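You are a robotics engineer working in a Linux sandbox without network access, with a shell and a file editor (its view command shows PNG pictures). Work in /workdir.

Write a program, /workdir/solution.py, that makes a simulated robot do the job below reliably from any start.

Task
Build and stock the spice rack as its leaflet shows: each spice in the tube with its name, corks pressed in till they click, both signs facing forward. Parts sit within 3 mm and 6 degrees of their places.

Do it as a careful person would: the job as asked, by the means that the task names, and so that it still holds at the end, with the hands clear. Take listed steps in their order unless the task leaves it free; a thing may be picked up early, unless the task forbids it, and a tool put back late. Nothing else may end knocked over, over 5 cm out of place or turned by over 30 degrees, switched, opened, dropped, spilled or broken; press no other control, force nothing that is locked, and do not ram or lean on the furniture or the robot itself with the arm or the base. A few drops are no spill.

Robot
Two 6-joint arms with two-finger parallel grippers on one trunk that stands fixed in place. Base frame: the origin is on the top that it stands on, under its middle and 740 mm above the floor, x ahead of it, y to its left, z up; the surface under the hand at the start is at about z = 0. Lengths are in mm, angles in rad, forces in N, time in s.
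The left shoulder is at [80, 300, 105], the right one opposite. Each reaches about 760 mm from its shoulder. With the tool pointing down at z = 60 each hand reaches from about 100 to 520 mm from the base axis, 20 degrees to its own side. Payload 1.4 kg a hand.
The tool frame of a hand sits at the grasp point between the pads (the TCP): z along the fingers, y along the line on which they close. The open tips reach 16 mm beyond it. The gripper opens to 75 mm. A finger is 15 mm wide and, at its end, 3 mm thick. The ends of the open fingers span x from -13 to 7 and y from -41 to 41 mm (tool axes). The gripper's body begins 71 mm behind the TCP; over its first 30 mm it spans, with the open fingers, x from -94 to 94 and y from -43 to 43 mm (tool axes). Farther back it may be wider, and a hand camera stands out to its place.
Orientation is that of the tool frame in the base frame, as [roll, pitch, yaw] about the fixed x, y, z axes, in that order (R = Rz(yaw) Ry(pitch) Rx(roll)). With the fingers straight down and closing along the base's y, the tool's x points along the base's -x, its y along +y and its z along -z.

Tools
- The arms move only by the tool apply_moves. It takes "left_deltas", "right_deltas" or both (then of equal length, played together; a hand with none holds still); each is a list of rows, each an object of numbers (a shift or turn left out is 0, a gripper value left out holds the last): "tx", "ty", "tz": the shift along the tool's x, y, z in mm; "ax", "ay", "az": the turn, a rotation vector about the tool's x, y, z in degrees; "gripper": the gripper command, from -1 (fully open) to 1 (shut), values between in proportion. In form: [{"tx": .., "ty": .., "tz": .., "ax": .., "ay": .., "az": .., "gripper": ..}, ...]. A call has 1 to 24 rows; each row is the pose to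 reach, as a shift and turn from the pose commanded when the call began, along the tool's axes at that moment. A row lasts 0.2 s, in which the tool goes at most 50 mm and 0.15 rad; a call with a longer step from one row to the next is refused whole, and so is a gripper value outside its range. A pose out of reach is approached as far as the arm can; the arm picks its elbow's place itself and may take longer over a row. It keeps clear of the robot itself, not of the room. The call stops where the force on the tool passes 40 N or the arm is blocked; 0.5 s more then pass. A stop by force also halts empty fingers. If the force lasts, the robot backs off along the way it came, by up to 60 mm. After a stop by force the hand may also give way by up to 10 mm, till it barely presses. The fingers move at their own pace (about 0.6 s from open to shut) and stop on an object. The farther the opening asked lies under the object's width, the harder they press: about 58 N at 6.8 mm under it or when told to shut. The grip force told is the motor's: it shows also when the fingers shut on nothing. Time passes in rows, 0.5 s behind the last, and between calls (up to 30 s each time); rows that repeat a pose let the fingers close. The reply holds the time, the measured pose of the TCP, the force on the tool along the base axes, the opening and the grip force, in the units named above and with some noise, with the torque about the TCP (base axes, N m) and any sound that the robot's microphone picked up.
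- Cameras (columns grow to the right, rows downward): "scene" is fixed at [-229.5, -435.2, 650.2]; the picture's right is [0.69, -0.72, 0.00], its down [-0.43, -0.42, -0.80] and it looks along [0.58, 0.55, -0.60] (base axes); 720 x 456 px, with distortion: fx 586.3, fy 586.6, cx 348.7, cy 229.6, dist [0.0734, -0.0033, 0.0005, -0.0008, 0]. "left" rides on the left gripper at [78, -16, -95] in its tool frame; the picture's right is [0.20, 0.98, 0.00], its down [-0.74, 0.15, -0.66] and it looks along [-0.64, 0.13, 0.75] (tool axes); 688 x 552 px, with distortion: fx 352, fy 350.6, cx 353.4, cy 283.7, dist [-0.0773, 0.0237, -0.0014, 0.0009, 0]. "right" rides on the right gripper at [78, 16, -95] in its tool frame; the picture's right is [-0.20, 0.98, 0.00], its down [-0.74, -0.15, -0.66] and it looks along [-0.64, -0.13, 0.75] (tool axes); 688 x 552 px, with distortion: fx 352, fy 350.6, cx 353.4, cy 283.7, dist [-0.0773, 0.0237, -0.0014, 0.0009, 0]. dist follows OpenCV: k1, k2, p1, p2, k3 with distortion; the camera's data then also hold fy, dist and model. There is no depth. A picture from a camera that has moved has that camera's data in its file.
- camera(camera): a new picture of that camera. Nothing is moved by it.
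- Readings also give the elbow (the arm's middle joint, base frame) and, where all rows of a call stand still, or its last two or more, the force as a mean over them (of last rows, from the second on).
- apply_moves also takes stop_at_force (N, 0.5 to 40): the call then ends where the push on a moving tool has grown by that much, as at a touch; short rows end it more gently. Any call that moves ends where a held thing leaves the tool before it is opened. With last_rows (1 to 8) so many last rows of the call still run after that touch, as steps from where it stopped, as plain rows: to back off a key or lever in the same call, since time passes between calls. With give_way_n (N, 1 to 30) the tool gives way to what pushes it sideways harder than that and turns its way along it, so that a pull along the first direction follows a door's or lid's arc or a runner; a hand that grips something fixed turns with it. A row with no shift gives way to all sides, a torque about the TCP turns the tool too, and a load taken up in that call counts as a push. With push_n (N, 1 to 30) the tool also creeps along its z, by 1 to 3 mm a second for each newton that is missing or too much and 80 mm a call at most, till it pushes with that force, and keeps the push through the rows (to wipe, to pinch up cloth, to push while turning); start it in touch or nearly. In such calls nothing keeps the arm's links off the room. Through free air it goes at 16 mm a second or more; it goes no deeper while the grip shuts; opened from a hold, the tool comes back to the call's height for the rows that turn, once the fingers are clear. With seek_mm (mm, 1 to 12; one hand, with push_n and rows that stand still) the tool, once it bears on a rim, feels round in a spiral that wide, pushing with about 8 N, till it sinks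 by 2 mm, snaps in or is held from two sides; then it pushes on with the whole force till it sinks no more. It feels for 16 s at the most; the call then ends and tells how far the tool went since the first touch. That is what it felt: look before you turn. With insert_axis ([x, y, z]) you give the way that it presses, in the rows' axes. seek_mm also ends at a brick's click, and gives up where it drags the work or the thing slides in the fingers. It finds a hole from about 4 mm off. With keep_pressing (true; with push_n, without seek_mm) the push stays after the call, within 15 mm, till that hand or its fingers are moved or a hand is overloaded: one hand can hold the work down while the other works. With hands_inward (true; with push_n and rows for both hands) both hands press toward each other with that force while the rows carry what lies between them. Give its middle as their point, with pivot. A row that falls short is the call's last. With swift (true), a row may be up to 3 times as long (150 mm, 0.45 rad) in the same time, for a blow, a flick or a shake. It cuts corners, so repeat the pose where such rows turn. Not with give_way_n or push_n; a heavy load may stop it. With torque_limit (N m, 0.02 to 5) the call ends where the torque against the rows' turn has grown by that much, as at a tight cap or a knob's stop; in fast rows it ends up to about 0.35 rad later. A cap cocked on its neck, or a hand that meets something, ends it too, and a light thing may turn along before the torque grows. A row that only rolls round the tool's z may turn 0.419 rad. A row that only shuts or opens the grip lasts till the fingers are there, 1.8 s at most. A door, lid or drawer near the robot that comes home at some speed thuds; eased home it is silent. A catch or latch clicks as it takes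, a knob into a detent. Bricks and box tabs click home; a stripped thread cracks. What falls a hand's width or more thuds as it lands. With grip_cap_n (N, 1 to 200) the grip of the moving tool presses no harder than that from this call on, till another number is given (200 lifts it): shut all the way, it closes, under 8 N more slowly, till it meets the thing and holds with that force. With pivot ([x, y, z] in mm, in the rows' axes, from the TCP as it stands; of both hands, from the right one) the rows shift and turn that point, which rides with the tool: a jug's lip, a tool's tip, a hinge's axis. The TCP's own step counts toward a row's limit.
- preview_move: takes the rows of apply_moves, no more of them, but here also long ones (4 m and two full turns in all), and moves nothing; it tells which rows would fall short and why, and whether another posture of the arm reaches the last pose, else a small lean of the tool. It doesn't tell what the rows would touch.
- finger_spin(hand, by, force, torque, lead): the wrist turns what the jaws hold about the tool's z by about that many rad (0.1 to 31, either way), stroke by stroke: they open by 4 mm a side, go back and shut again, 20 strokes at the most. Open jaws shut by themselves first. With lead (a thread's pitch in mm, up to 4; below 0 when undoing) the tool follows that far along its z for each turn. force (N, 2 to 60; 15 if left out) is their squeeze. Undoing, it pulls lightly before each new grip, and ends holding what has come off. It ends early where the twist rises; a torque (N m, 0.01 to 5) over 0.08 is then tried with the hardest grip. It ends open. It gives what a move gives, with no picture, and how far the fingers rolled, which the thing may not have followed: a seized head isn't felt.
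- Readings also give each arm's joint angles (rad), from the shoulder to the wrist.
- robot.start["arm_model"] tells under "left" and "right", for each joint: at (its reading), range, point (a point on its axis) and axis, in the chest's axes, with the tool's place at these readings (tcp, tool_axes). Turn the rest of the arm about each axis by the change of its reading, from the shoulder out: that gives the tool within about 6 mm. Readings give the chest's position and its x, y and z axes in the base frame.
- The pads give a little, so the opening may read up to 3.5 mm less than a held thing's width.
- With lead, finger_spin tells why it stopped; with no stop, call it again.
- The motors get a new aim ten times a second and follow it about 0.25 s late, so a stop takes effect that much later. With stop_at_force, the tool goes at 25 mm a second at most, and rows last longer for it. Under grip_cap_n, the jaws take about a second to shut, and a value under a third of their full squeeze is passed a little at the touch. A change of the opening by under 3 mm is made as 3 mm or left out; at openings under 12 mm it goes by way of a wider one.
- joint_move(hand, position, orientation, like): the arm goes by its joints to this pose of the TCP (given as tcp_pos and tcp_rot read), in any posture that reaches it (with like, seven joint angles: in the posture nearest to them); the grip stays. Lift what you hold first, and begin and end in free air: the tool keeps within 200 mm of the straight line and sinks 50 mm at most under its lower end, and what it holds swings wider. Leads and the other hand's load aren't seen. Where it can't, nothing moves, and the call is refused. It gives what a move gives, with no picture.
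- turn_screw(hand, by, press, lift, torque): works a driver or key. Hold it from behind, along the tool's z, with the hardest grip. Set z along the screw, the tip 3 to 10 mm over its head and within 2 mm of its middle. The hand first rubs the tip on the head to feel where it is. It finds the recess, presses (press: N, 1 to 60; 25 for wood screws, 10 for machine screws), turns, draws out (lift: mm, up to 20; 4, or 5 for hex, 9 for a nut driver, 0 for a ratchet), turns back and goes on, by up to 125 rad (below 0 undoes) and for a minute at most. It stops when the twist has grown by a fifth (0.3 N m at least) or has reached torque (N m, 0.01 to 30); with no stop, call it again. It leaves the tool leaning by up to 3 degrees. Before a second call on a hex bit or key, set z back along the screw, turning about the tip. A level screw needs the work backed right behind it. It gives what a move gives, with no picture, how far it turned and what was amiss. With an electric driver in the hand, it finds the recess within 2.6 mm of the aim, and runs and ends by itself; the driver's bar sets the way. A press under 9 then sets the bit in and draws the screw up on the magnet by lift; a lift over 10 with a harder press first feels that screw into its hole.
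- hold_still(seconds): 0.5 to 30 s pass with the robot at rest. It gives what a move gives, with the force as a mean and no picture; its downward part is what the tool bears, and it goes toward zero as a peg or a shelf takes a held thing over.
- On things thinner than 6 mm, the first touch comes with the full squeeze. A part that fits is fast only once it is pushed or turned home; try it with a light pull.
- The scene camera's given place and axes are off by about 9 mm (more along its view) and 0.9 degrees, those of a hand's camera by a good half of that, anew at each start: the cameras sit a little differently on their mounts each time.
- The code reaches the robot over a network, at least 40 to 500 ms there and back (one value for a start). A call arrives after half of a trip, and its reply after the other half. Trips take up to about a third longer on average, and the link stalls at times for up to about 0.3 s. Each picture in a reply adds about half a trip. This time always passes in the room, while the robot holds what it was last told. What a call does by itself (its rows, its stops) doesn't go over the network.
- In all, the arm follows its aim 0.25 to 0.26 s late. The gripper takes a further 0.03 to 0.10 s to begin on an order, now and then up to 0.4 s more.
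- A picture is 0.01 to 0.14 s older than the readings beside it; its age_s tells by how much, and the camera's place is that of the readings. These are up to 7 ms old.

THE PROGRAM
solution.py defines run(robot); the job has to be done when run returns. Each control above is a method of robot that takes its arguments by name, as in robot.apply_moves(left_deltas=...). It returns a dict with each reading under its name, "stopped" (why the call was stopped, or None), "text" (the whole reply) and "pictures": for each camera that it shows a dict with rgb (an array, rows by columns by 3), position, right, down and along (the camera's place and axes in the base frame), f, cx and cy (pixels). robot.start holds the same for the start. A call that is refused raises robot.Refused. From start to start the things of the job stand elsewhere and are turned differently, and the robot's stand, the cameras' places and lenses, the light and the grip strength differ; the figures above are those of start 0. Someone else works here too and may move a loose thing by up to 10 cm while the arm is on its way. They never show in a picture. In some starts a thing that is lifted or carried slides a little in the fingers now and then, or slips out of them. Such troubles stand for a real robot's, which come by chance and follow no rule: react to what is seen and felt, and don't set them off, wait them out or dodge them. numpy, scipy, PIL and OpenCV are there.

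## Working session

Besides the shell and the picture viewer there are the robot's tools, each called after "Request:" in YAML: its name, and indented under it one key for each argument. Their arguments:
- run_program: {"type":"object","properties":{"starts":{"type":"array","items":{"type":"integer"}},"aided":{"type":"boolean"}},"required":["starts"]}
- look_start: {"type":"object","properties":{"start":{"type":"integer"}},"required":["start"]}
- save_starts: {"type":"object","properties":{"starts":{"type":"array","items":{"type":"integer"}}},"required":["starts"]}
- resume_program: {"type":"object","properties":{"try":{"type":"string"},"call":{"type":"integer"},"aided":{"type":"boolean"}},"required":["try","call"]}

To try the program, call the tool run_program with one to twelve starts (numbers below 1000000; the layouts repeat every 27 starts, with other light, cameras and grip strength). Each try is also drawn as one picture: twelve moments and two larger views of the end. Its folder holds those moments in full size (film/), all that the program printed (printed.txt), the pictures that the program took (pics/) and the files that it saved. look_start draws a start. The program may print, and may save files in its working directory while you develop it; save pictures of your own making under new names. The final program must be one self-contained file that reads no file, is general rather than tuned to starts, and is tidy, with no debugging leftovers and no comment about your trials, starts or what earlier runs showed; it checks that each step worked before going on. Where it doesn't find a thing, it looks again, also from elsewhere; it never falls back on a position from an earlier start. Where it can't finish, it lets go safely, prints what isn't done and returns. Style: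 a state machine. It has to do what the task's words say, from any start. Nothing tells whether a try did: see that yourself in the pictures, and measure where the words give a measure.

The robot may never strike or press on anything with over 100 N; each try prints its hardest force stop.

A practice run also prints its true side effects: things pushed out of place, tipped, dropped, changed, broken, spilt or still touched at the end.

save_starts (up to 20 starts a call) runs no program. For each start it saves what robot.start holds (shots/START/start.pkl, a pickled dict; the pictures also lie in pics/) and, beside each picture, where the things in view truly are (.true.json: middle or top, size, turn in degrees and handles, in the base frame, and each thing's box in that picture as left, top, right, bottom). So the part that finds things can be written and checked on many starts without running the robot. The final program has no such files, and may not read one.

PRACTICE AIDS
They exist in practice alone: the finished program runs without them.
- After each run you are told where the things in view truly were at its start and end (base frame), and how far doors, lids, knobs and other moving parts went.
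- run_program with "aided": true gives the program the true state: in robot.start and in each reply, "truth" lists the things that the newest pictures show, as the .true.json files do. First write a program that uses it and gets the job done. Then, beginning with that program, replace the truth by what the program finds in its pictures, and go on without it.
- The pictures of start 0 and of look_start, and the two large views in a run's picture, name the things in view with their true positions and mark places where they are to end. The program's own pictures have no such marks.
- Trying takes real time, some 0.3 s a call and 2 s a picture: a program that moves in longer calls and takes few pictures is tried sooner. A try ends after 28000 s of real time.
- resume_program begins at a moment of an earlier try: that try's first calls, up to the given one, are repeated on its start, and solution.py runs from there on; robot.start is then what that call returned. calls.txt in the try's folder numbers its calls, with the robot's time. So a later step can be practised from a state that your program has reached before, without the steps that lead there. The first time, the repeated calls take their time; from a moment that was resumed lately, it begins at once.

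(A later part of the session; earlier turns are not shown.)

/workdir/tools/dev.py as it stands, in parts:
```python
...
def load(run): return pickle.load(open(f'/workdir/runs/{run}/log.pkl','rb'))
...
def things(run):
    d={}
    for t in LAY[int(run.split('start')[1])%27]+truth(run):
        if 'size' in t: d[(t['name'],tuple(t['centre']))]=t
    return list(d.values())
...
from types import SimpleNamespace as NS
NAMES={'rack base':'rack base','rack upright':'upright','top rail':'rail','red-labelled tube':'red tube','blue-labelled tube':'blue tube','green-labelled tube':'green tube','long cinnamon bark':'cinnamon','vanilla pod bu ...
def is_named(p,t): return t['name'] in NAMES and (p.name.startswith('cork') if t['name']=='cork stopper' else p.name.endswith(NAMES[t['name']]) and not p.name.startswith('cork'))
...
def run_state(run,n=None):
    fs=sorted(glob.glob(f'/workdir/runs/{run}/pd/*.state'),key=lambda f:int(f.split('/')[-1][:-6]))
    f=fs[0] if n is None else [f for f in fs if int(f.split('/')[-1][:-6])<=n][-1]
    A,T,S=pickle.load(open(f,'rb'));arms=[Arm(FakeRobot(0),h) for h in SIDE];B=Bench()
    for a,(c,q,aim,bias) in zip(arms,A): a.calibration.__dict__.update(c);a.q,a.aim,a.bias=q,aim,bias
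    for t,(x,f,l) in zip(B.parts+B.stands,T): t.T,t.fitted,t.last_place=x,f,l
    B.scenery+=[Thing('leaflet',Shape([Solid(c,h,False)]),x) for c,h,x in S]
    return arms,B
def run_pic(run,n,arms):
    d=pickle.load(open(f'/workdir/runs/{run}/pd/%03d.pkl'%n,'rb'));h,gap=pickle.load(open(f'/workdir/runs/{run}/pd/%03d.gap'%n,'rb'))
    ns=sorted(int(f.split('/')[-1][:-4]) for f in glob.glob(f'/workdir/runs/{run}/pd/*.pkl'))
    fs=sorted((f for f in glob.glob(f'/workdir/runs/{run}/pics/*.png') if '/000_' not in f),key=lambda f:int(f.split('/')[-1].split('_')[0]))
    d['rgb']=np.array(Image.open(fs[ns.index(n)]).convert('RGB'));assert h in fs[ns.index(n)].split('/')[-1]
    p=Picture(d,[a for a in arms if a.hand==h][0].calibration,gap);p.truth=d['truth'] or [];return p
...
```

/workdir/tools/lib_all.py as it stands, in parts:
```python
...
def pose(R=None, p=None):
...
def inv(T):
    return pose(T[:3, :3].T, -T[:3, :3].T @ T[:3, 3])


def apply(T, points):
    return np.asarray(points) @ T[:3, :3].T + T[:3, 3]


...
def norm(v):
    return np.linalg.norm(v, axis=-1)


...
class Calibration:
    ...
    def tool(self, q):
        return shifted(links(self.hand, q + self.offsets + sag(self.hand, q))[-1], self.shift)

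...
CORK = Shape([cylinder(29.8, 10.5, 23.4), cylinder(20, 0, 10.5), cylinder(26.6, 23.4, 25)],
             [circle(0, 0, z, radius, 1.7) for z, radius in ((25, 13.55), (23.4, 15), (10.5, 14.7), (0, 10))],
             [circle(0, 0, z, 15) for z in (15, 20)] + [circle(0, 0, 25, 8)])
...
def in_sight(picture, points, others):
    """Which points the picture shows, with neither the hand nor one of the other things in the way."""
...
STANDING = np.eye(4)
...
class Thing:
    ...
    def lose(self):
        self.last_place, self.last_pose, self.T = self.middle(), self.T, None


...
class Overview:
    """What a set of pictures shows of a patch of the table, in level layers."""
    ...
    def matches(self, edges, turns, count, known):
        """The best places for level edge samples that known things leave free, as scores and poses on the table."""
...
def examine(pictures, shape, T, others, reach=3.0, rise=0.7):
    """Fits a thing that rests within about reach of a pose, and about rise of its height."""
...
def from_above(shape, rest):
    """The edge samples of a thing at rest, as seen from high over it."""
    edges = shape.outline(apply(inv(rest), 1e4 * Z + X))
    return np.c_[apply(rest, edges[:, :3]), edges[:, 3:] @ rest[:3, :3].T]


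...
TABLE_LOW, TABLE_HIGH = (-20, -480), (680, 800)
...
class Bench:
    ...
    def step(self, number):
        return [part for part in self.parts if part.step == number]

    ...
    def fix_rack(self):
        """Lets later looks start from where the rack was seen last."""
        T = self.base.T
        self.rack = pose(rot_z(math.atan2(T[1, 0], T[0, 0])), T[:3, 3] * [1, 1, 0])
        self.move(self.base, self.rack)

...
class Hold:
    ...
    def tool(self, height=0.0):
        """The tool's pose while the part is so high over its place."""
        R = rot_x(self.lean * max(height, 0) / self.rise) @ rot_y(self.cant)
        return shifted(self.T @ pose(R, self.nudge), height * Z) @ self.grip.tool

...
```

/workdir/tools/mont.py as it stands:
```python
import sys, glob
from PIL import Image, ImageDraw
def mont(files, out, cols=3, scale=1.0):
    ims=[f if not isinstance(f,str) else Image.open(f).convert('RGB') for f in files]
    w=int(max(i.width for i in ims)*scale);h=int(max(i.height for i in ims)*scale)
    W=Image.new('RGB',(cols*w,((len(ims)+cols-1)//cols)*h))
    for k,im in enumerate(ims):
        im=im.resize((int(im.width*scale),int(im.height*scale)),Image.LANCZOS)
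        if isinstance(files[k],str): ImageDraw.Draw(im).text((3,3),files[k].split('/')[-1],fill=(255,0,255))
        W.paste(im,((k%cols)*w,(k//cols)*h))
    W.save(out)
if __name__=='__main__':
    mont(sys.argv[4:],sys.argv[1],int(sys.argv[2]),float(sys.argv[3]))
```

```bash
cd /workdir && grep -v -E "follow lag|look_at_grip|locate_holder" runs/026_start85/trace.txt | awk '/plan cork of the red/{f=1} f' | grep -v -E "^   sway|^CARRY|^RELEASE|tube_sway" | cut -c1-170 | head -90
```

```text
   plan cork of the red tube l13(1.3,0.4) cpu99
REACH #432 t1411 r1254 cork of the red tube [139.    1.1   1.2]
  TROUBLE the left arm fell short
RECOVER #435 t1425 r1262 cork of the red tube
   plan cork of the blue tube l13(1.3,0.4) cpu102
REACH #437 t1425 r1267 cork of the blue tube [121.  -71.    1.3]
   pic 440
    spot         sup 0.71 n 153 [-0.3 -1.7  2.  -0.2  0.1  0. ] w2.5
GRASP #440 t1431 r1270 cork of the blue tube
   pic 444
    spot         sup 0.82 n 151 [ 0.9 -0.3 -0.4 -0.1  0.1  0. ] w1.5
   gap 28.1
   pic 450
AIM #451 t1460 r1282 cork of the blue tube 0
   pic 452
   pic 456
   sink 4.5 True [ 0.3  0.3  3.9  0.2 -0.2 -0.1] [0. 0.]
   sink -2 True [ 1.2 -0.1  0.2 -0.1 -0.7 -0.2] [0. 0.]
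   heard 465 snap 26
   pressed [-0.7  0.5 -1.  -0.2 -0.2 -0.4]
CHECK #468 t1535 r1331 cork of the blue tube
   pic 469
    judge:cork of the blue tube sup 0.73 n 155 [ 0.3 -0.1  0.2 -0.3 -0.1  0. ] w1
   plan cork of the green tube l35(0.2,0.4) cpu107
REACH #469 t1535 r1340 cork of the green tube [313.2  28.4   0.6]
   pic 472
    spot         sup 0.73 n 146 [1.8 0.4 0.5 0.  0.1 0. ] w2.5
GRASP #472 t1544 r1345 cork of the green tube
   pic 476
    spot         sup 0.19 n 135 [ 2.9  2.1  4.4 -0.   0.1  0. ] w1.5
  TROUBLE the cork of the green tube isn't where it was
RECOVER #476 t1553 r1349 cork of the green tube
SEARCH #478 t1556 r1350 cork of the green tube
   sightings cork of the green tube 54@307,92,0(-35,-82)
   short preview_move 494 l short: row 5, 6 (row 5: the arm would meet the other arm; short by 6.0 mm and 0.017 rad; no clear posture reaches the last pos
   short preview_move 495 fall short: row 6 (row 6: the arm would meet the other arm; short by 110.0 mm and 0.384 rad; no clear posture reaches the last p
   short preview_move 496 l short: row 5, 6 (row 5: the arm would meet the other arm; short by 7.0 mm and 0.035 rad; no clear posture reaches the last pos
   short preview_move 497 l short: row 5, 6 (row 5: the arm would meet the other arm; short by 6.0 mm and 0.017 rad; no clear posture reaches the last pos
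   short preview_move 498 fall short: row 6 (row 6: the arm would meet the other arm; short by 115.0 mm and 0.349 rad; no clear posture reaches the last p
   short preview_move 499 fall short: row 6 (row 6: the arm would meet the other arm; short by 104.0 mm and 0.401 rad; no clear posture reaches the last p
   plan cork of the red tube l35(0.9,0.4) cpu134
REACH #499 t1595 r1415 cork of the red tube [139.    1.1   1.2]
   pic 504
    spot         sup 0.67 n 128 [-33.5  25.9   2.1  -0.    0.1   0. ] w12
  TROUBLE the cork of the red tube has been moved
RECOVER #504 t1632 r1423 cork of the red tube
   plan cork of the green tube l21(0.2,0.3) cpu136
REACH #504 t1632 r1424 cork of the green tube [307.3  92.6   0.5]
   pic 508
    spot         sup 0.80 n 158 [ 0.9  0.1  0.3 -0.   0.3  0. ] w2.5
GRASP #508 t1644 r1429 cork of the green tube
   pic 512
    spot         sup 0.77 n 146 [ 0.3 -0.4  0.   0.1  0.3  0. ] w1.5
   gap 28.3
   pic 518
AIM #519 t1671 r1441 cork of the green tube 0
   pic 520
   pic 524
   sink 4.5 True [0.3 0.  4.3 0.1 0.2 0.1] [0. 0.]
   sink -2 True [ 0.3 -0.2 -3.2  0.1  0.2  0.1] [0. 0.]
   pic 543
   pressed [ -9.1   4.9 -23.5   2.8   4.    0.6]
CHECK #545 t1792 r1528 cork of the green tube
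   pic 546
    judge:cork of the green tube sup 0.24 n 157 [-0.1 -0.  -1.7  0.3  0.7  0. ] w1
    judge:cork of the green tube sup 0.23 n 157 [ 0.  -0.1 -1.6  0.3  0.7  0. ] w1
  TROUBLE the cork of the green tube isn't in its place
RECOVER #546 t1792 r1531 cork of the green tube
SEARCH #548 t1795 r1532 cork of the green tube
   sightings cork of the green tube 
SEARCH #563 t1838 r1557 cork of the green tube
   sightings cork of the green tube 
SEARCH #578 t1880 r1581 cork of the green tube
   sightings cork of the green tube 
SEARCH #593 t1920 r1606 cork of the green tube
   sightings cork of the green tube 46@301,-373,14(-39,-91)
   plan cork of the red tube l42(1.1,0.4) cpu172
REACH #608 t1953 r1632 cork of the red tube [105.5  27.1   3.3]
   pic 613
    spot         sup 0.76 n 144 [-0.1 -0.9 -0.2 -0.1  0.3  0. ] w2.5
GRASP #613 t1972 r1637 cork of the red tube
   pic 617
    spot         sup 0.74 n 139 [ 0.  -0.5  0.4 -0.2  0.2  0. ] w1.5
   gap 28.1
   pic 621
AIM #623 t1994 r1650 cork of the red tube 0
   pic 624
   pic 628
   sink 4.5 True [ 0.1 -0.3  4.8 -0.  -0.1 -0.1] [0. 0.]
   sink -2 True [ 1.3 -1.7  1.4 -0.3 -0.5 -0.2] [0. 0.]
```

```bash
cd /workdir && grep -E "#4[23][0-9] |follow lag" runs/026_start85/trace.txt | awk '/#42[5-9]/{f=1} f' | head -8 | cut -c1-150; sed -n '430,440p' runs/026_start85/calls.txt | cut -c1-200; cat > /tmp/a.py <<'EOF'
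from dev import *
run='026_start85'
last=None
for f in sorted(glob.glob(f'/workdir/runs/{run}/pd/*.pkl')):
    n=int(f.split('/')[-1][:-4])
    if n<380 or n>560: continue
    tr=pickle.load(open(f,'rb'))['truth'] or []
    print(n,[(t['name'][:5],np.round(t['centre']).astype(int).tolist()) for t in tr if t['name'][:5] in('green','cork ')])
EOF
tools/py /tmp/a.py
```

```text
RELEASE #427 t1403 r1242 lemongrass
CHECK #429 t1411 r1248 lemongrass
REACH #432 t1411 r1254 cork of the red tube [139.    1.1   1.2]
   follow lag [-0.4 -4.2 -3.6 -9.1  1.3 -0.5]
RECOVER #435 t1425 r1262 cork of the red tube
REACH #437 t1425 r1267 cork of the blue tube [121.  -71.    1.3]
   follow lag [-0.  -2.7 -0.7  0.5 -0.3 -0.1]
   follow lag [-0.3 -2.  -0.2  0.6 -0.1  0.1]
430 1411.7 s camera
431 1414.4 s preview_move
432 1414.5 s preview_move
433 1420.2 s apply_moves
434 1424.5 s apply_moves
435 1425.3 s joint_move
436 1427.7 s preview_move
437 1427.9 s preview_move
438 1428.7 s apply_moves
439 1431.1 s apply_moves
440 1431.2 s camera
380 [('green', [422, 31, 63]), ('cork ', [121, -72, 13]), ('cork ', [139, 0, 13]), ('cork ', [313, 28, 13])]
383 [('green', [422, 31, 63]), ('cork ', [121, -72, 13]), ('cork ', [139, 0, 13]), ('cork ', [313, 28, 13])]
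387 [('green', [422, 31, 63]), ('cork ', [121, -72, 13]), ('cork ', [139, 0, 13]), ('cork ', [313, 28, 13])]
392 [('green', [422, 31, 63]), ('cork ', [121, -72, 13]), ('cork ', [139, 0, 13]), ('cork ', [313, 28, 13])]
394 [('green', [422, 31, 63]), ('cork ', [121, -72, 13]), ('cork ', [139, 0, 13]), ('cork ', [313, 28, 13])]
397 [('green', [422, 31, 63]), ('cork ', [121, -72, 13]), ('cork ', [139, 0, 13]), ('cork ', [313, 28, 13])]
399 [('green', [422, 31, 63]), ('cork ', [121, -72, 13]), ('cork ', [139, 0, 13]), ('cork ', [313, 28, 13])]
403 [('green', [422, 31, 63]), ('cork ', [121, -72, 13]), ('cork ', [139, 0, 13]), ('cork ', [313, 28, 13])]
411 [('green', [423, 31, 63]), ('cork ', [121, -72, 13]), ('cork ', [139, 0, 13]), ('cork ', [313, 28, 13])]
413 [('green', [422, 31, 63]), ('cork ', [121, -72, 13]), ('cork ', [139, 0, 13]), ('cork ', [313, 28, 13])]
416 [('green', [422, 31, 63]), ('cork ', [121, -72, 13]), ('cork ', [139, 0, 13]), ('cork ', [313, 28, 13])]
427 [('green', [423, 31, 63]), ('cork ', [121, -72, 13]), ('cork ', [139, 0, 13]), ('cork ', [313, 28, 13])]
430 [('green', [416, 36, 93]), ('cork ', [121, -72, 13]), ('cork ', [139, 0, 13]), ('cork ', [313, 28, 13])]
440 [('green', [165, -55, 14]), ('cork ', [121, -72, 13]), ('cork ', [105, 28, 13]), ('cork ', [313, 28, 13])]
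444 [('green', [165, -55, 14]), ('cork ', [121, -72, 13]), ('cork ', [105, 28, 13]), ('cork ', [313, 28, 13])]
450 [('green', [165, -55, 14]), ('cork ', [120, -73, 29]), ('cork ', [105, 28, 13]), ('cork ', [313, 28, 13])]
452 [('green', [165, -55, 14]), ('cork ', [412, 84, 141]), ('cork ', [105, 28, 13]), ('cork ', [313, 28, 13])]
456 [('green', [165, -55, 14]), ('cork ', [417, 85, 132]), ('cork ', [105, 28, 13]), ('cork ', [313, 28, 13])]
469 [('green', [165, -55, 14]), ('cork ', [417, 83, 117]), ('cork ', [105, 28, 13]), ('cork ', [313, 28, 13])]
472 [('green', [165, -55, 14]), ('cork ', [417, 83, 117]), ('cork ', [105, 28, 13]), ('cork ', [313, 28, 13])]
476 [('green', [165, -55, 14]), ('cork ', [417, 83, 117]), ('cork ', [105, 28, 13]), ('cork ', [306, 92, 13])]
480 [('green', [165, -55, 14]), ('cork ', [417, 83, 117]), ('cork ', [105, 28, 13]), ('cork ', [306, 92, 13])]
482 [('green', [165, -55, 14]), ('cork ', [417, 83, 117]), ('cork ', [105, 28, 13]), ('cork ', [306, 92, 13])]
484 [('green', [165, -55, 14]), ('cork ', [417, 83, 117]), ('cork ', [105, 28, 13]), ('cork ', [306, 92, 13])]
486 [('green', [165, -55, 14]), ('cork ', [417, 83, 117]), ('cork ', [105, 28, 13]), ('cork ', [306, 92, 13])]
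491 [('green', [165, -55, 14]), ('cork ', [417, 83, 117]), ('cork ', [105, 28, 13]), ('cork ', [306, 92, 13])]
493 [('green', [165, -55, 14]), ('cork ', [417, 83, 117]), ('cork ', [105, 28, 13]), ('cork ', [306, 92, 13])]
504 [('green', [165, -55, 14]), ('cork ', [417, 83, 117]), ('cork ', [105, 28, 13]), ('cork ', [306, 92, 13])]
508 [('green', [165, -55, 14]), ('cork ', [417, 83, 117]), ('cork ', [105, 28, 13]), ('cork ', [306, 92, 13])]
512 [('green', [165, -55, 14]), ('cork ', [417, 83, 117]), ('cork ', [105, 28, 13]), ('cork ', [306, 92, 13])]
518 [('green', [165, -55, 14]), ('cork ', [417, 83, 117]), ('cork ', [105, 28, 13]), ('cork ', [305, 93, 30])]
520 [('green', [165, -55, 14]), ('cork ', [417, 83, 117]), ('cork ', [105, 28, 13]), ('cork ', [420, 30, 137])]
524 [('green', [165, -55, 14]), ('cork ', [417, 83, 117]), ('cork ', [105, 28, 13]), ('cork ', [422, 34, 131])]
543 [('green', [165, -55, 14]), ('cork ', [417, 84, 117]), ('cork ', [105, 28, 13]), ('cork ', [413, 38, 94])]
546 [('green', [165, -55, 14]), ('cork ', [417, 84, 117]), ('cork ', [105, 28, 13]), ('cork ', [421, 33, 87])]
550 [('green', [165, -55, 14]), ('cork ', [417, 84, 117]), ('cork ', [105, 28, 13]), ('cork ', [421, 33, 87])]
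552 [('green', [165, -55, 14]), ('cork ', [417, 84, 117]), ('cork ', [105, 28, 13]), ('cork ', [421, 33, 87])]
554 [('green', [165, -55, 14]), ('cork ', [417, 84, 117]), ('cork ', [105, 28, 13]), ('cork ', [421, 33, 87])]
557 [('green', [165, -55, 14]), ('cork ', [417, 84, 117]), ('cork ', [105, 28, 13]), ('cork ', [421, 33, 87])]
559 [('green', [165, -55, 14]), ('cork ', [417, 84, 117]), ('cork ', [105, 28, 13]), ('cork ', [421, 33, 87])]
```

View /workdir/runs/026_start85/film.png

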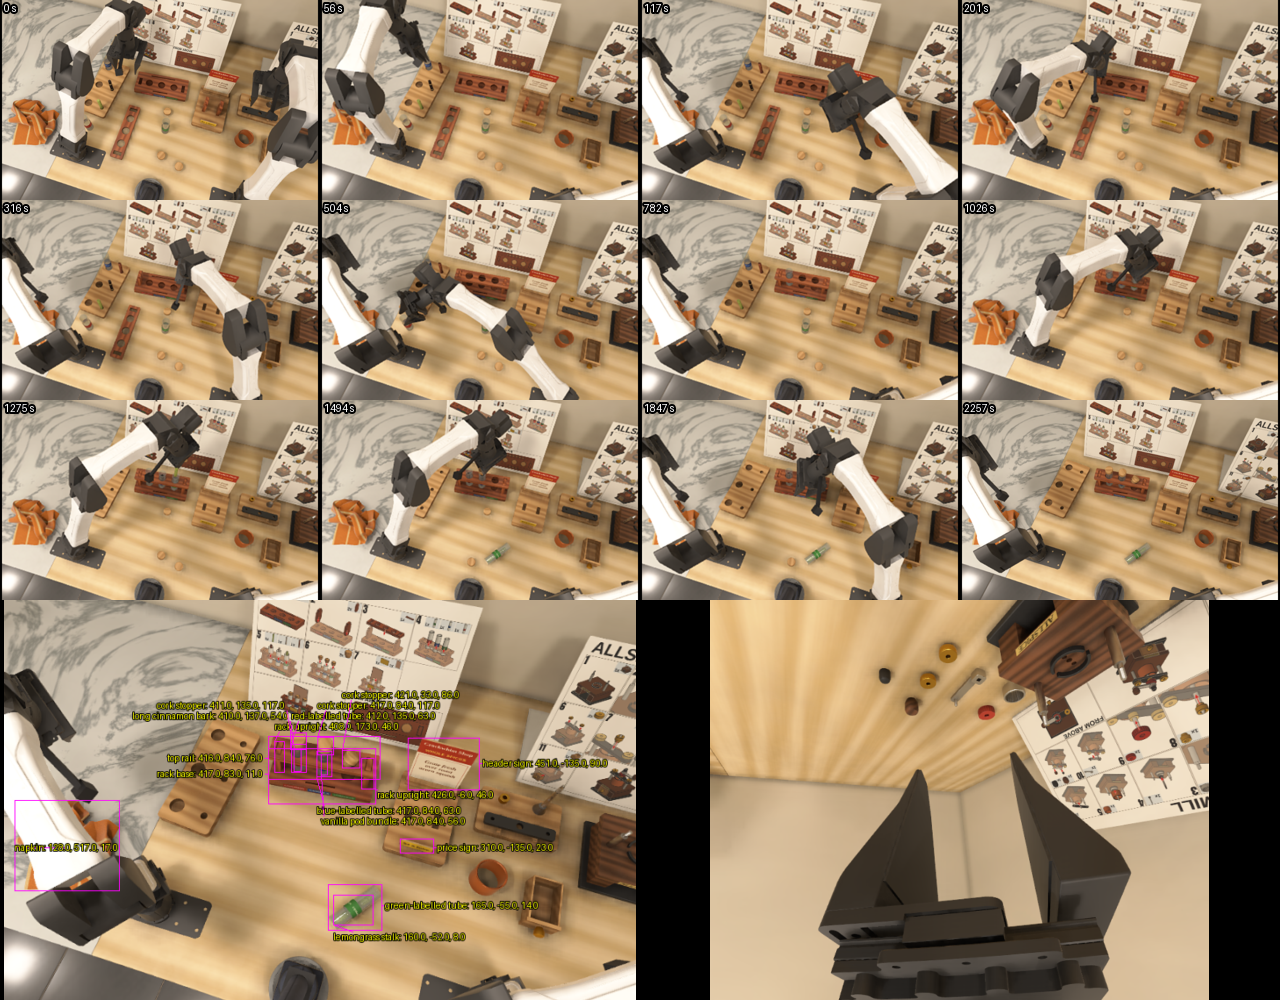

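```bash
cd /workdir && awk '/plan lemongrass/{f=1} /plan cork of the red/{f=0} f' runs/026_start85/trace.txt | cut -c1-150; python tools/mk.py 026_start85:411,416,427,430; cat lib/20_hand.py | head -40; grep -n -A8 "^STALK\|^BARK\|^PODS\|^TUBE" lib/30_shapes.py | head -50
```

```text
   plan lemongrass l27(0.5,0.1) cpu92
REACH #380 t1232 r1139 lemongrass [248.9 281.6   4.3]
   pic 383
    spot         sup 0.72 n  65 [0.7 1.8 0.1 0.1 0.1 0. ] w2.5
GRASP #383 t1238 r1143 lemongrass
   pic 387
    spot         sup 0.71 n  67 [ 0.7  0.5 -0.7  0.   0.1  0. ] w1.5
   gap 10.6
   pic 392
    look_at_grip sup 0.87 n  55 [-0.5  0.3  0.   0.1 -0.1 -0.1] w2.5
CARRY #392 t1257 r1151 lemongrass
AIM #393 t1263 r1155 lemongrass 0
   pic 394
    look_at_grip sup 0.68 n  56 [-0.3 -0.1 -0.5  0.   0.1 -0. ] w2.5
    locate_holder sup 0.81 n 130 [ 0.3  0.1 -0.3  0.  -0.   0. ] w2.5
    tube_sway    sup 0.61 n  66 [ 0.  -0.   0.   0.  -0.1  0. ] w0.5
   sway [-0.1  0.2  0. ]
   pic 397
    look_at_grip sup 0.84 n  54 [ 3.3 -0.3 -6.2 -0.  -1.8  0. ] w12
    locate_holder sup 0.79 n 145 [ 0.3 -0.2 -0.1  0.  -0.   0. ] w2.5
    tube_sway    sup 0.63 n  66 [ 0.  -0.   0.   0.  -0.1  0. ] w0.5
   sway [-0.1  0.1  0. ]
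REPLAN #397 t1274 r1165 lemongrass
   plan lemongrass l26(0.0,0.1) cpu94
CARRY #397 t1274 r1165 lemongrass
AIM #398 t1276 r1167 lemongrass 0
   pic 399
    look_at_grip sup 0.85 n  54 [ 0.1 -0.1 -0.1 -0.1 -0.   0. ] w2.5
    locate_holder sup 0.81 n 129 [-0.3 -0.4 -0.2  0.1 -0.1 -0.1] w2.5
    tube_sway    sup 0.62 n  67 [ 0.1 -0.   0.   0.  -0.1  0. ] w0.5
   sway [-0.1  0.2  0. ]
   pic 403
    look_at_grip sup 0.86 n  54 [ 0.1 -0.  -0.1 -0.1 -0.1  0. ] w2.5
    locate_holder sup 0.79 n 142 [-0.5 -0.3  0.3  0.  -0.  -0.1] w2.5
    tube_sway    sup 0.65 n  67 [ 0.  -0.1  0.   0.  -0.1  0. ] w0.5
   sway [-0.1  0.2  0. ]
   sink 55.0 True [-1.   0.6 52.3  0.1  0.4 -0. ] [0. 0.]
   sink 0 True [ 1.3 -2.7  2.9 -0.6 -0.6 -0. ] [0. 0.]
   pic 411
    look_at_grip sup 0.68 n  25 [-2.5  0.  -0.4 -0.   0.   0. ] w2.5
    locate_holder sup 0.69 n 225 [ 0.2  0.3  0.2  0.   0.1 -0.1] w2.5
    tube_sway    sup 0.56 n  79 [ 0.  -0.2  0.  -0.4 -0.1  0. ] w0.5
   sway [0.5 0.3 0. ]
   pressed [ 1.4 -4.9  5.  -0.5 -0.7 -0.1]
AIM #412 t1336 r1202 lemongrass 1
   pic 413
    look_at_grip sup 0.85 n  54 [ 2.6 -0.1  0.3 -0.  -0.1  0. ] w2.5
    locate_holder sup 0.78 n 144 [ 0.5  0.9 -0.3  0.  -0.   0. ] w2.5
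    tube_sway    sup 0.62 n  66 [ 0.  -0.   0.   0.1 -0.1  0. ] w0.5
   sway [-0.2  0.1  0. ]
   pic 416
    look_at_grip sup 0.85 n  54 [ 0.1  0.  -0.  -0.  -0.1  0. ] w2.5
    locate_holder sup 0.77 n 151 [0.  0.4 0.2 0.  0.  0. ] w2.5
    tube_sway    sup 0.64 n  66 [ 0.  -0.   0.   0.  -0.1  0. ] w0.5
   sway [-0.2  0.2  0. ]
   sink 55.0 True [-1.4  0.9 52.7  0.2  0.3 -0. ] [-1.3 -0.2]
   sink 0 True [-1.1  1.6  0.1  0.  -0.1 -0.1] [-1.3 -0.2]
   pic 427
    look_at_grip sup 0.67 n  25 [-0.2 -0.   0.3 -0.  -0.   0. ] w2.5
    locate_holder sup 0.66 n 236 [ 0.6  0.4  0.1 -0.   0.1  0.1] w2.5
    tube_sway    sup 0.63 n  77 [ 0.1 -0.2  0.   0.  -0.1  0. ] w0.5
   sway [-0.3  0.   0. ]
   pressed [-1.4  1.4  0.1  0.  -0.2 -0.1]
RELEASE #427 t1403 r1242 lemongrass
CHECK #429 t1411 r1248 lemongrass
   pic 430
    locate_holder sup 0.44 n 226 [-2.7  1.9  1.4  0.2 -0.  -0.3] w2.5
    judge:lemongrass sup 0.46 n  30 [-1.3  4.7  1.  -6.1 -1.7  0. ] w3

# ---------------------------------------------------------------------------------------------
# The shape of a hand, in tool axes
# ---------------------------------------------------------------------------------------------

OPEN = 75.0


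def prism(near, far, step=9.0):
    """Points all over a piece that runs between two rectangles, each given as (z, x0, x1, y0, y1)."""
    near, far = np.array(near, float), np.array(far, float)
    rings = []
    for z, x0, x1, y0, y1 in np.linspace(near, far, math.ceil(abs(far[0] - near[0]) / step) + 1):
        p = grid(*(np.linspace(a, b, math.ceil((b - a) / step) + 1) for a, b in ((x0, x1), (y0, y1))), [z])
        rings.append(p[np.isin(p[:, 0], (x0, x1)) | np.isin(p[:, 1], (y0, y1)) | (z == near[0])])
    return np.vstack(rings)


FINGER_PIECES = (prism((16, -8, 5.5, 0, 3), (-12, -31, 5.5, 0, 7.7), 7),
                 prism((-12, -31, 5.5, 0, 7.7), (-38, -55, 5.5, 0, 18.6), 13),
                 prism((-38, -55, 5.5, 0, 18.6), (-72, -94, 5.5, 0, 30), 18))
PALM_PIECES = (prism((-68, -94, 6, -48, 48), (-104, -94, 6, -48, 48), 18),
               prism((-104, -75, -13, -31, 31), (-170, -75, -13, -31, 31), 22))
CAMERA_PIECES = (prism((-78, 62, 100, -38, 8), (-125, 62, 112, -38, 8), 18),
                 prism((-105, 0, 62, -25, 5), (-130, 0, 62, -25, 5), 22))
PALM_SECTION = grid(np.linspace(-94, 100, 40), [0], [-67])
FINGER_LINES = {"tip": ((5.06, 3.0, 14.8), (5.27, 6.9, -7.9)), "flank": ((5.32, 9.0, -15.3), (5.39, 22.5, -47.7)),
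                "back": ((-13.2, -0.2, 7.5), (-50.5, 2.3, -33.4)), "end": ((3.9, 0.9, 16.0), (4.3, 2.1, 16.0))}


def finger_points(points, gap, side):
    return (np.asarray(points) + [0, gap / 2, 0]) * [1, side, 1]


def fingers(gap):
    return [finger_points(piece, gap, side) for piece in FINGER_PIECES for side in (-1, 1)]


@functools.cache
def hand_cloud(hand, gap):
128:TUBE = Shape([cylinder(28, 1.5, 105), cylinder(24, 0, 1.5)],
129-             [circle(0, 0, z, 14.1, 1.5) for z in BAND] + [circle(0, 0, z, 14) for z in (1.5, 105)] + [circle(0, 0, 105.3, 12)],
130-             [circle(0, 0, z, 14.1) for z in (39.5, 41.5, 53.5, 55.5)], [cylinder(28, *BAND)])
131-CORK = Shape([cylinder(29.8, 10.5, 23.4), cylinder(20, 0, 10.5), cylinder(26.6, 23.4, 25)],
132-             [circle(0, 0, z, radius, 1.7) for z, radius in ((25, 13.55), (23.4, 15), (10.5, 14.7), (0, 10))],
133-             [circle(0, 0, z, 15) for z in (15, 20)] + [circle(0, 0, 25, 8)])
134:BARK, STALK, PODS = (Shape([cylinder(2 * radius, 0, length)],
135-                           [circle(0, 0, z, radius, 2) for z in (0, length)] + [circle(0, 0, z, 5.8, 2) for z in ties],
136-                           [circle(0, 0, z, radius) for z in (28, 34, 40, 46, 52, 72, 77)])
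137-                     for radius, length, ties in ((6, 80, ()), (6, 84, ()), (5.3, 84, (18.5, 21.5, 60.5, 63.5))))
138-HEADER = Shape([box(100, 3, 0, 170)], [posts(100, 3, 0, 170, 6)] + [rectangle(0, 0, z, 100, 3) for z in (0, 170)])
139-HEADER_HALO = Shape([box(108, 12, 40, 174)])
140-PRICE = Shape([box(60, 3, 0, 36)], [posts(60, 3, 0, 36, 2.5)] + [rectangle(0, 0, z, 60, 3, 0, 3) for z in (0, 36)])
141-CARD_STAND = Shape([box(120, 180, 0, 18), box(106, 16, 18, 40, y=69)],
142-                   [rectangle(0, 0, 18, 120, 180, 9, 5), rectangle(0, 0, 0, 120, 180, 9, 8)])
```

View /workdir/view/a.png

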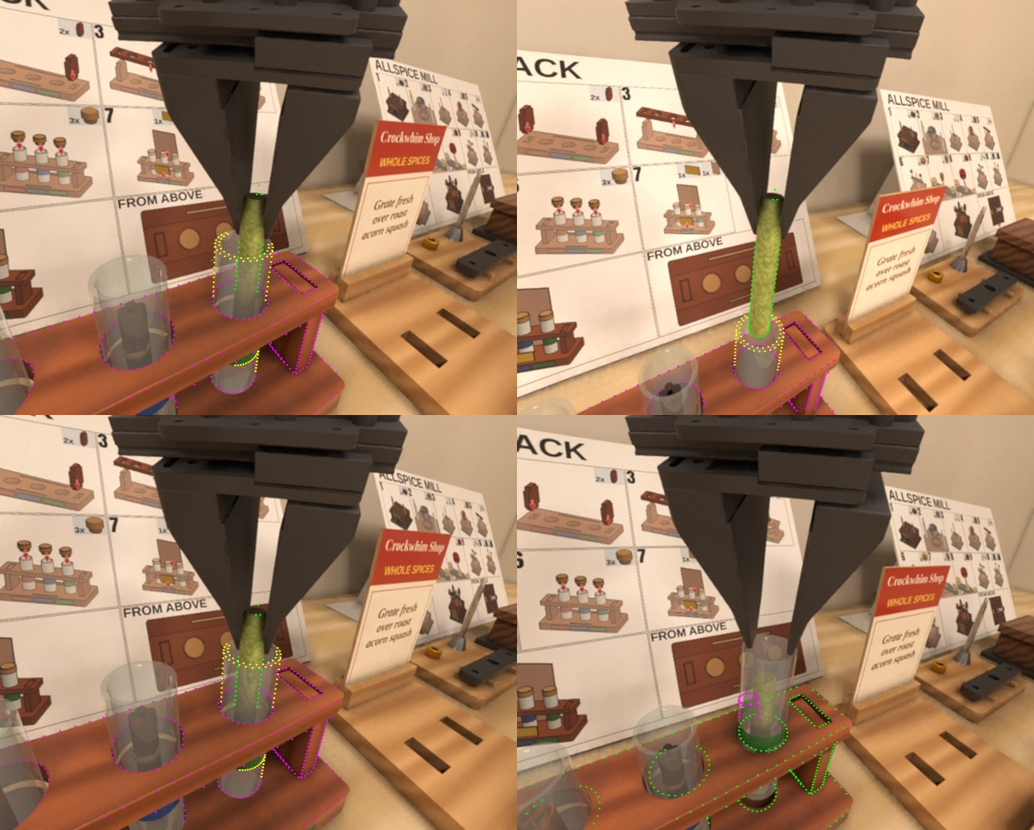

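```bash
cd /workdir && grep -v -E "follow lag|look_at_grip|locate_holder|   pic" runs/026_start86/trace.txt | awk '/plan cork of the green/{f=1} /plan price/{f=0} f' | grep -v -E "^   sway|^CARRY|^RELEASE|tube_sway|^RECOVER|TROUBLE" | cut -c1-170 | head -50; grep -m3 "sightings cork" runs/026_start86/trace.txt; echo; grep -v -E "follow lag|   pic|look_at_grip|locate_holder" runs/026_start83/trace.txt | awk '/plan price/{f=1} /plan header/{f=0} f' | cut -c1-120 | head -70
```

```text
   plan cork of the green tube l13(0.4,0.8) cpu97
REACH #404 t1315 r1147 cork of the green tube [184.1 127.8   0.3]
    spot         sup 0.16 n 153 [ 0.   6.  -1.5 -0.   0.   0. ] w2.5
SEARCH #407 t1325 r1150 cork of the green tube
   sightings cork of the green tube 
SEARCH #421 t1364 r1177 cork of the green tube
   sightings cork of the green tube 
SEARCH #434 t1401 r1201 cork of the green tube
   sightings cork of the green tube 81@475,492,14(-23,-59)
   plan cork of the green tube l90(3.4,3.7) cpu134
REACH #448 t1445 r1256 cork of the green tube [475.4 492.8  15. ]
    spot         sup 0.19 n 133 [-0.6 -0.5 -0.1  0.   0.   1.9] w2.5
SEARCH #452 t1473 r1267 cork of the green tube
   sightings cork of the green tube 55@423,-103,14(-28,-73)
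   plan cork of the green tube l62(1.1,1.1) cpu148
REACH #468 t1523 r1302 cork of the green tube [ 423.7 -103.3   14.8]
    spot         sup 0.28 n 149 [-1.7 -0.9 -1.1 -0.  -0.   9.9] w2.5
SEARCH #474 t1548 r1314 cork of the green tube
   sightings cork of the green tube 36@415,-70,15(-28,-73)
   plan cork of the green tube r69(2.4,0.3) cpu161
REACH #489 t1591 r1345 cork of the green tube [415.6 -70.8  15.1]
    spot         sup 0.27 n 145 [ 0.   0.9 -0.1  0.   0.   9.9] w2.5
SEARCH #492 t1607 r1359 cork of the green tube
   sightings cork of the green tube 46@296,-324,0(-21,-61)
   plan cork of the green tube l49(6.6,0.8) cpu177
REACH #508 t1658 r1399 cork of the green tube [ 296.7 -324.1    0. ]
    spot         sup 0.36 n 142 [-2.   0.8 -4.6 -0.1 -0.2  0. ] w2.5
SEARCH #512 t1678 r1414 cork of the green tube
   sightings cork of the green tube 38@413,-38,15(-26,-69)
   plan cork of the green tube l62(1.1,1.1) cpu192
REACH #527 t1725 r1448 cork of the green tube [413.3 -38.4  15.2]
    spot         sup 0.32 n 149 [-2.6  2.4 -0.6 -0.   0.1 -0.4] w2.5
SEARCH #531 t1744 r1458 cork of the green tube
   sightings cork of the green tube 61@176,212,0(-26,-70)
   plan cork of the green tube l14(1.1,0.8) cpu204
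REACH #547 t1781 r1486 cork of the green tube [176.7 212.5  -0.1]
    spot         sup 0.82 n 153 [ 1.4 -1.8  3.6 -0.2  0.2  0. ] w2.5
GRASP #552 t1802 r1492 cork of the green tube
    spot         sup 0.85 n 152 [-0.2 -0.6 -0.1  0.   0.2  0. ] w1.5
   gap 28.1
AIM #563 t1834 r1506 cork of the green tube 0
   sink 4.5 True [ 0.4  0.6  4.1  0.1 -0.   0.1] [0. 0.]
   sink -2 True [ 1.   0.8  0.2  0.1 -0.5  0.3] [0. 0.]
   heard 571 snap 20
   pressed [-0.2  0.8 -1.1 -0.1 -0.   0.6]
CHECK #574 t1880 r1538 cork of the green tube
    judge:cork of the green tube sup 0.80 n 153 [ 0.2  1.  -0.5 -1.4 -0.2  0. ] w1
   sightings cork of the red tube 61@146,446,0(-26,-71) 55@206,14,0(-27,-74) 54@184,127,0(-26,-72)
   sightings cork of the green tube 
   sightings cork of the green tube 

   plan price sign r49(3.4,3.5) cpu124
REACH #464 t1422 r1228 price sign [309.6 -29.3   6.5]
   lean spo 4.0
    spot_sign    sup 0.76 n  60 [ 0.6 -0.   0.5 -0.   0.1 -0. ] w1
GRASP #468 t1433 r1233 price sign
   lean spo 1.1
    spot_sign    sup 0.90 n  60 [-0.2  0.1 -0.5 -0.   0.1  0. ] w1
   gap 59.7
CARRY #478 t1459 r1244 price sign
AIM #479 t1466 r1253 price sign 0
   sink 11.0 True [ 0.5  2.9 15.4  6.2  1.   0. ] [-2.  0.]
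   sink 6.0 False [ 2.7  0.5 12.6  0.8 -0.7 -0.4] [1. 0.]
AIM #491 t1518 r1290 price sign 1
   sink 11.0 True [ 0.4  2.7 14.9  6.3  1.  -0.2] [-2.  -0.9]
   sink 6.0 False [ 1.7  0.3 12.5  0.6 -0.7 -0. ] [ 1.  -0.9]
AIM #501 t1558 r1319 price sign 2
   sink 11.0 True [ 1.3  3.7 15.8  6.5  1.  -0. ] [-2.   0.9]
   sink 6.0 False [ 3.7  0.4 12.4  0.6 -0.8 -0.3] [1.  0.9]
AIM #511 t1599 r1355 price sign 3
   sink 11.0 True [ 0.1  3.5 15.8  6.5  0.7 -0.2] [-2.  -1.8]
   sink 6.0 False [ 1.   0.1 12.7  0.6 -0.6 -0.3] [ 1.  -1.8]
AIM #521 t1640 r1387 price sign 4
   sink 11.0 True [ 2.5  3.2 15.9  6.1  1.1 -0. ] [-2.   1.8]
   sink 6.0 False [ 4.   0.9 13.1  0.7 -0.8 -0.2] [1.  1.8]
AIM #530 t1675 r1423 price sign 5
   sink 11.0 True [ 1.6  2.3 15.7  6.5  1.  -0.3] [-1.  0.]
   sink 6.0 False [ 2.6 -0.1 12.6  0.7 -0.7 -0.4] [1. 0.]
AIM #539 t1711 r1451 price sign 6
   sink 11.0 True [ 1.1  3.9 15.6  6.4  1.  -0.2] [-3.  0.]
   sink 6.0 False [ 2.1  0.4 12.4  0.6 -0.6 -0.1] [1. 0.]
AIM #549 t1751 r1481 price sign 7
   sink 11.0 False [ 1.2  1.4 16.2  6.2  1.  -0.2] [-1.  -0.9]
   sink 6.0 False [ 1.5  0.6 12.8  1.  -0.7 -0.2] [ 1.  -0.9]
AIM #561 t1803 r1517 price sign 8
   sink 11.0 True [ 1.2  4.  15.9  6.1  1.  -0.1] [-3.   0.9]
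   sink 6.0 False [ 4.   0.4 12.6  0.5 -0.8 -0.2] [1.  0.9]
AIM #572 t1849 r1552 price sign 9
   sink 11.0 True [-0.3  3.3 15.5  6.1  0.9 -0.2] [-3.  -0.9]
   sink 6.0 False [ 2.3  0.3 12.7  0.7 -0.8 -0.4] [ 1.  -0.9]
AIM #582 t1890 r1580 price sign 10
   sink 11.0 True [ 2.1  2.1 16.   6.1  1.   0. ] [-1.   0.9]
   sink 6.0 False [ 2.2  0.7 13.   0.7 -0.5  0.1] [1.  0.9]
AIM #594 t1942 r1621 price sign 11
   sink 11.0 True [-2.9  1.3 12.7  6.1  1.6 -0.1] [-2.  -2.7]
   sink 6.0 True [-2.9 -1.2  7.9  0.2  0.2  0.2] [ 1.  -2.7]
   sink -2 True [-1.9 -1.3  0.8  0.2 -0.2  0.1] [ 1.  -2.7]
   pressed [-2.5 -0.6  0.8  0.1 -0.2  0.1]
RELEASE #609 t2008 r1672 price sign
CHECK #611 t2012 r1674 price sign
   lean jud -2.7
    judge:price sign sup 0.68 n  60 [ 0.7 -0.   0.4  0.  -0.  -0. ] w1
```

```bash
cd /workdir && cat > /tmp/a.py <<'EOF'
from dev import *
run='026_start86'
arms,B=run_state(run,404);B.fix_rack()
ns=[int(f.split('/')[-1][:-4]) for f in sorted(glob.glob(f'/workdir/runs/{run}/pd/*.gap'))]
part=B.step(6)[2];part.lose()
for lo,hi,rad in ((408,421,90),(422,434,160),(435,448,300),(532,547,300)):
    P=[run_pic(run,n,arms) for n in ns if lo<=n<=hi]
    c=[t['centre'] for p in P for t in p.truth if t['name']=='cork stopper' and t['centre'][2]<50]
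    print(lo,len(P),len(c),c[:1])
    T=pose(None,(176.7,212.5,0));oth=B.things()
    print('  in sight',[(p.hand[0],round(in_sight(p,apply(T,CORK.cloud),oth).mean(),1),int(norm(p.T[:3,3]-T[:3,3]))) for p in P])
    s=examine(P,CORK,T,oth);print('  examine',s.support,s.T[:3,3],s.tint)
    low, high = (part.last_place[:2] + side * (rad + 60 + part.shape.radius) for side in (-1, 1))
    ov=Overview(P,np.maximum(low, TABLE_LOW), np.minimum(high, TABLE_HIGH))
    print('  ',[(sc,*T[:2,3].round()) for sc,T in ov.matches(from_above(CORK,STANDING),999,12,oth)].__repr__().replace('np.float64',''))
EOF
tools/py /tmp/a.py
```

```text
408 6 6 [[179.0, 211.0, 13.0]]
  in sight [('l', np.float64(1.0), 327), ('r', np.float64(1.0), 398), ('r', np.float64(0.8), 353), ('r', np.float64(1.0), 367), ('r', np.float64(1.0), 407), ('r', np.float64(1.0), 378)]
  examine 0.41634572006748544 [177.92 214.86   0.99] [-0.28 -0.74]
   [(1231, (178.0), (204.0)), (722, (321.0), (24.0)), (597, (286.0), (-18.0)), (553, (301.0), (262.0)), (500, (313.0), (-6.0)), (455, (291.0), (29.0)), (452, (273.0), (9.0)), (444, (106.0), (274.0)), (427, (308.0), (52.0)), (388, (276.0), (37.0)), (383, (328.0), (-3.0)), (372, (313.0), (89.0))]
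422 6 6 [[179.0, 211.0, 13.0]]
  in sight [('r', np.float64(1.0), 397), ('r', np.float64(0.8), 352), ('r', np.float64(1.0), 407), ('r', np.float64(1.0), 418), ('r', np.float64(1.0), 378), ('r', np.float64(1.0), 305)]
  examine 0.4158508182004263 [177.83 214.3    1.16] [-0.28 -0.74]
   [(1284, (222.0), (-76.0)), (1280, (180.0), (204.0)), (1034, (298.0), (-61.0)), (946, (265.0), (-61.0)), (903, (315.0), (-81.0)), (857, (288.0), (-81.0)), (795, (405.0), (37.0)), (778, (298.0), (-16.0)), (773, (312.0), (-61.0)), (764, (300.0), (264.0)), (736, (320.0), (-33.0)), (727, (240.0), (-53.0))]
435 6 6 [[179.0, 211.0, 13.0]]
  in sight [('r', np.float64(0.7), 350), ('r', np.float64(1.0), 417), ('l', np.float64(1.0), 449), ('l', np.float64(1.0), 373), ('l', np.float64(1.0), 371), ('l', np.float64(1.0), 278)]
  examine 0.6045756548697224 [176.79 212.74   0.09] [-0.26 -0.71]
   [(1366, (178.0), (214.0)), (1363, (222.0), (-76.0)), (1305, (412.0), (-71.0)), (1114, (485.0), (487.0)), (1032, (412.0), (39.0)), (940, (458.0), (-166.0)), (924, (462.0), (22.0)), (924, (412.0), (407.0)), (889, (300.0), (29.0)), (882, (538.0), (-163.0)), (857, (410.0), (337.0)), (838, (432.0), (-196.0))]
532 6 6 [[179.0, 211.0, 13.0]]
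  in sight [('l', np.float64(1.0), 447), ('l', np.float64(1.0), 371), ('l', np.float64(0.0), 418), ('l', np.float64(1.0), 279), ('r', np.float64(1.0), 751), ('r', np.float64(0.8), 352)]
  examine 0.61159516786704 [176.64 212.53  -0.13] [-0.26 -0.7 ]
   [(1511, (178.0), (212.0)), (1446, (412.0), (-71.0)), (1146, (222.0), (-76.0)), (1092, (490.0), (487.0)), (927, (412.0), (37.0)), (913, (462.0), (24.0)), (909, (112.0), (297.0)), (849, (245.0), (-48.0)), (843, (402.0), (474.0)), (812, (115.0), (327.0)), (808, (498.0), (457.0)), (778, (415.0), (-26.0))]
```

```bash
cd /workdir && cat > /tmp/a.py <<'EOF'
from dev import *
run='026_start85'
arms,B=run_state(run,380)
for n in (387,392,394,397,399,403,411,416,427):
    p=run_pic(run,n,arms);T=arms[0].calibration.tool(p.q)
    t=[t for t in p.truth if t['name'].startswith('lemon')][0]
    print(n,apply(inv(T),np.array(t['centre'])),t.get('tilt'))
EOF
tools/py /tmp/a.py; grep -l "left the fingers" runs/*/trace.txt; grep -h "look_at_grip.* w\(5\|12\)$" runs/02[46]_*/trace.txt | wc -l; for r in runs/02[46]_*; do awk -v r=$r '/^[A-Z]/{s=$0} /look_at_grip.* w(5|12)$/{print r, substr(s,1,50), $0}' $r/trace.txt; done | sed 's/ t[0-9]* r[0-9]*//; s/  */ /g' | cut -c6-150
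```

```text
387 [17.58 -0.74 33.34] 0
392 [19.   -1.13 32.28] 1
394 [17.69 -2.8  31.78] 0
397 [17.98 -2.6  31.43] 1
399 [17.39 -2.19 32.3 ] 2
403 [17.6  -1.94 32.07] 2
411 [17.53 -2.41 31.6 ] 1
416 [17.76 -3.18 32.19] 2
427 [17.34 -1.97 31.31] 2
runs/014_start46/trace.txt
23
024_start59 AIM #86 left upright 0 look_at_grip sup 0.66 n 53 [ 2.6 -0.6 0.2 0.2 3. -0.3] w5
024_start63 AIM #824 top rail 0 look_at_grip sup 0.54 n 173 [ 0.3 0.1 0.4 0. -2.6 -0. ] w5
024_start63 AIM #849 top rail 3 look_at_grip sup 0.50 n 173 [-0. -0. -1.4 0. -2.6 -0. ] w5
024_start63 AIM #921 top rail 12 look_at_grip sup 0.61 n 140 [-1.3 0.1 -0.6 -0. 6.4 -0. ] w5
024_start65 AIM #115 right upright 0 look_at_grip sup 0.83 n 55 [ 2.8 -0. 1.1 -0. -4.2 0.1] w5
024_start65 AIM #462 price sign 0 look_at_grip sup 0.88 n 72 [ 2.2 0. 3.8 -0. 5.8 0. ] w5
024_start69 GRASP #76 left upright look_at_grip sup 0.70 n 52 [-0. -0.4 -1.6 0.1 1.7 -0.1] w5
024_start69 AIM #217 blue tube 0 look_at_grip sup 0.77 n 57 [-1.2 0. 0.2 -0.1 1.8 0. ] w5
024_start70 AIM #251 green tube 0 look_at_grip sup 0.80 n 153 [ 1.5 -0.1 1.6 0.2 4.7 -0.1] w5
024_start77 AIM #151 top rail 0 look_at_grip sup 0.73 n 161 [ 1.4 -0.1 0.9 0. -9.1 0.1] w5
024_start77 AIM #352 lemongrass 0 look_at_grip sup 0.85 n 53 [ 1.7 -0.4 -4.7 0.1 -0.8 -0. ] w12
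024_start80 AIM #181 red tube 0 look_at_grip sup 0.79 n 158 [ 3.2 -0. 5.7 -0.3 3.1 0.1] w5
026_start104 AIM #162 top rail 0 look_at_grip sup 0.75 n 162 [ 1.2 -0.1 6.7 0.1 -5. -0. ] w5
026_start104 AIM #353 lemongrass 0 look_at_grip sup 0.77 n 53 [ 1.8 -0.3 -6.8 0.2 -0.3 -0.1] w12
026_start81 AIM #319 vanilla 0 look_at_grip sup 0.74 n 41 [ 1. -0.1 -3. 0.1 3.7 -0.1] w5
026_start82 AIM #116 right upright 0 look_at_grip sup 0.64 n 33 [-0.3 0.1 -1.5 -0. -0.9 0. ] w5
026_start85 AIM #393 lemongrass 0 look_at_grip sup 0.84 n 54 [ 3.3 -0.3 -6.2 -0. -1.8 0. ] w12
026_start85 AIM #519 cork of the green tube 0 look_at_grip sup 0.75 n 90 [ 0.6 0.1 0.3 -0. -2.4 -0. ] w5
026_start87 AIM #316 vanilla 0 look_at_grip sup 0.70 n 40 [ 0.5 -0.4 -2.1 0.1 3.6 -0. ] w5
026_start87 SET_DOWN #534 header sign look_at_grip sup 0.95 n 71 [-0.1 -0.1 0.7 -0.1 -2.7 -0. ] w5
026_start90 AIM #330 vanilla 0 look_at_grip sup 0.68 n 43 [ 1.6 -0.3 -3.3 0.2 2.3 -0.1] w12
026_start91 AIM #102 left upright 0 look_at_grip sup 0.63 n 57 [ 2.2 -0.2 2.6 -0.3 -1. -0.2] w5
026_start91 AIM #155 right upright 3 look_at_grip sup 0.64 n 52 [-1.3 0.4 -0.6 -0.5 -3. 0. ] w5
```

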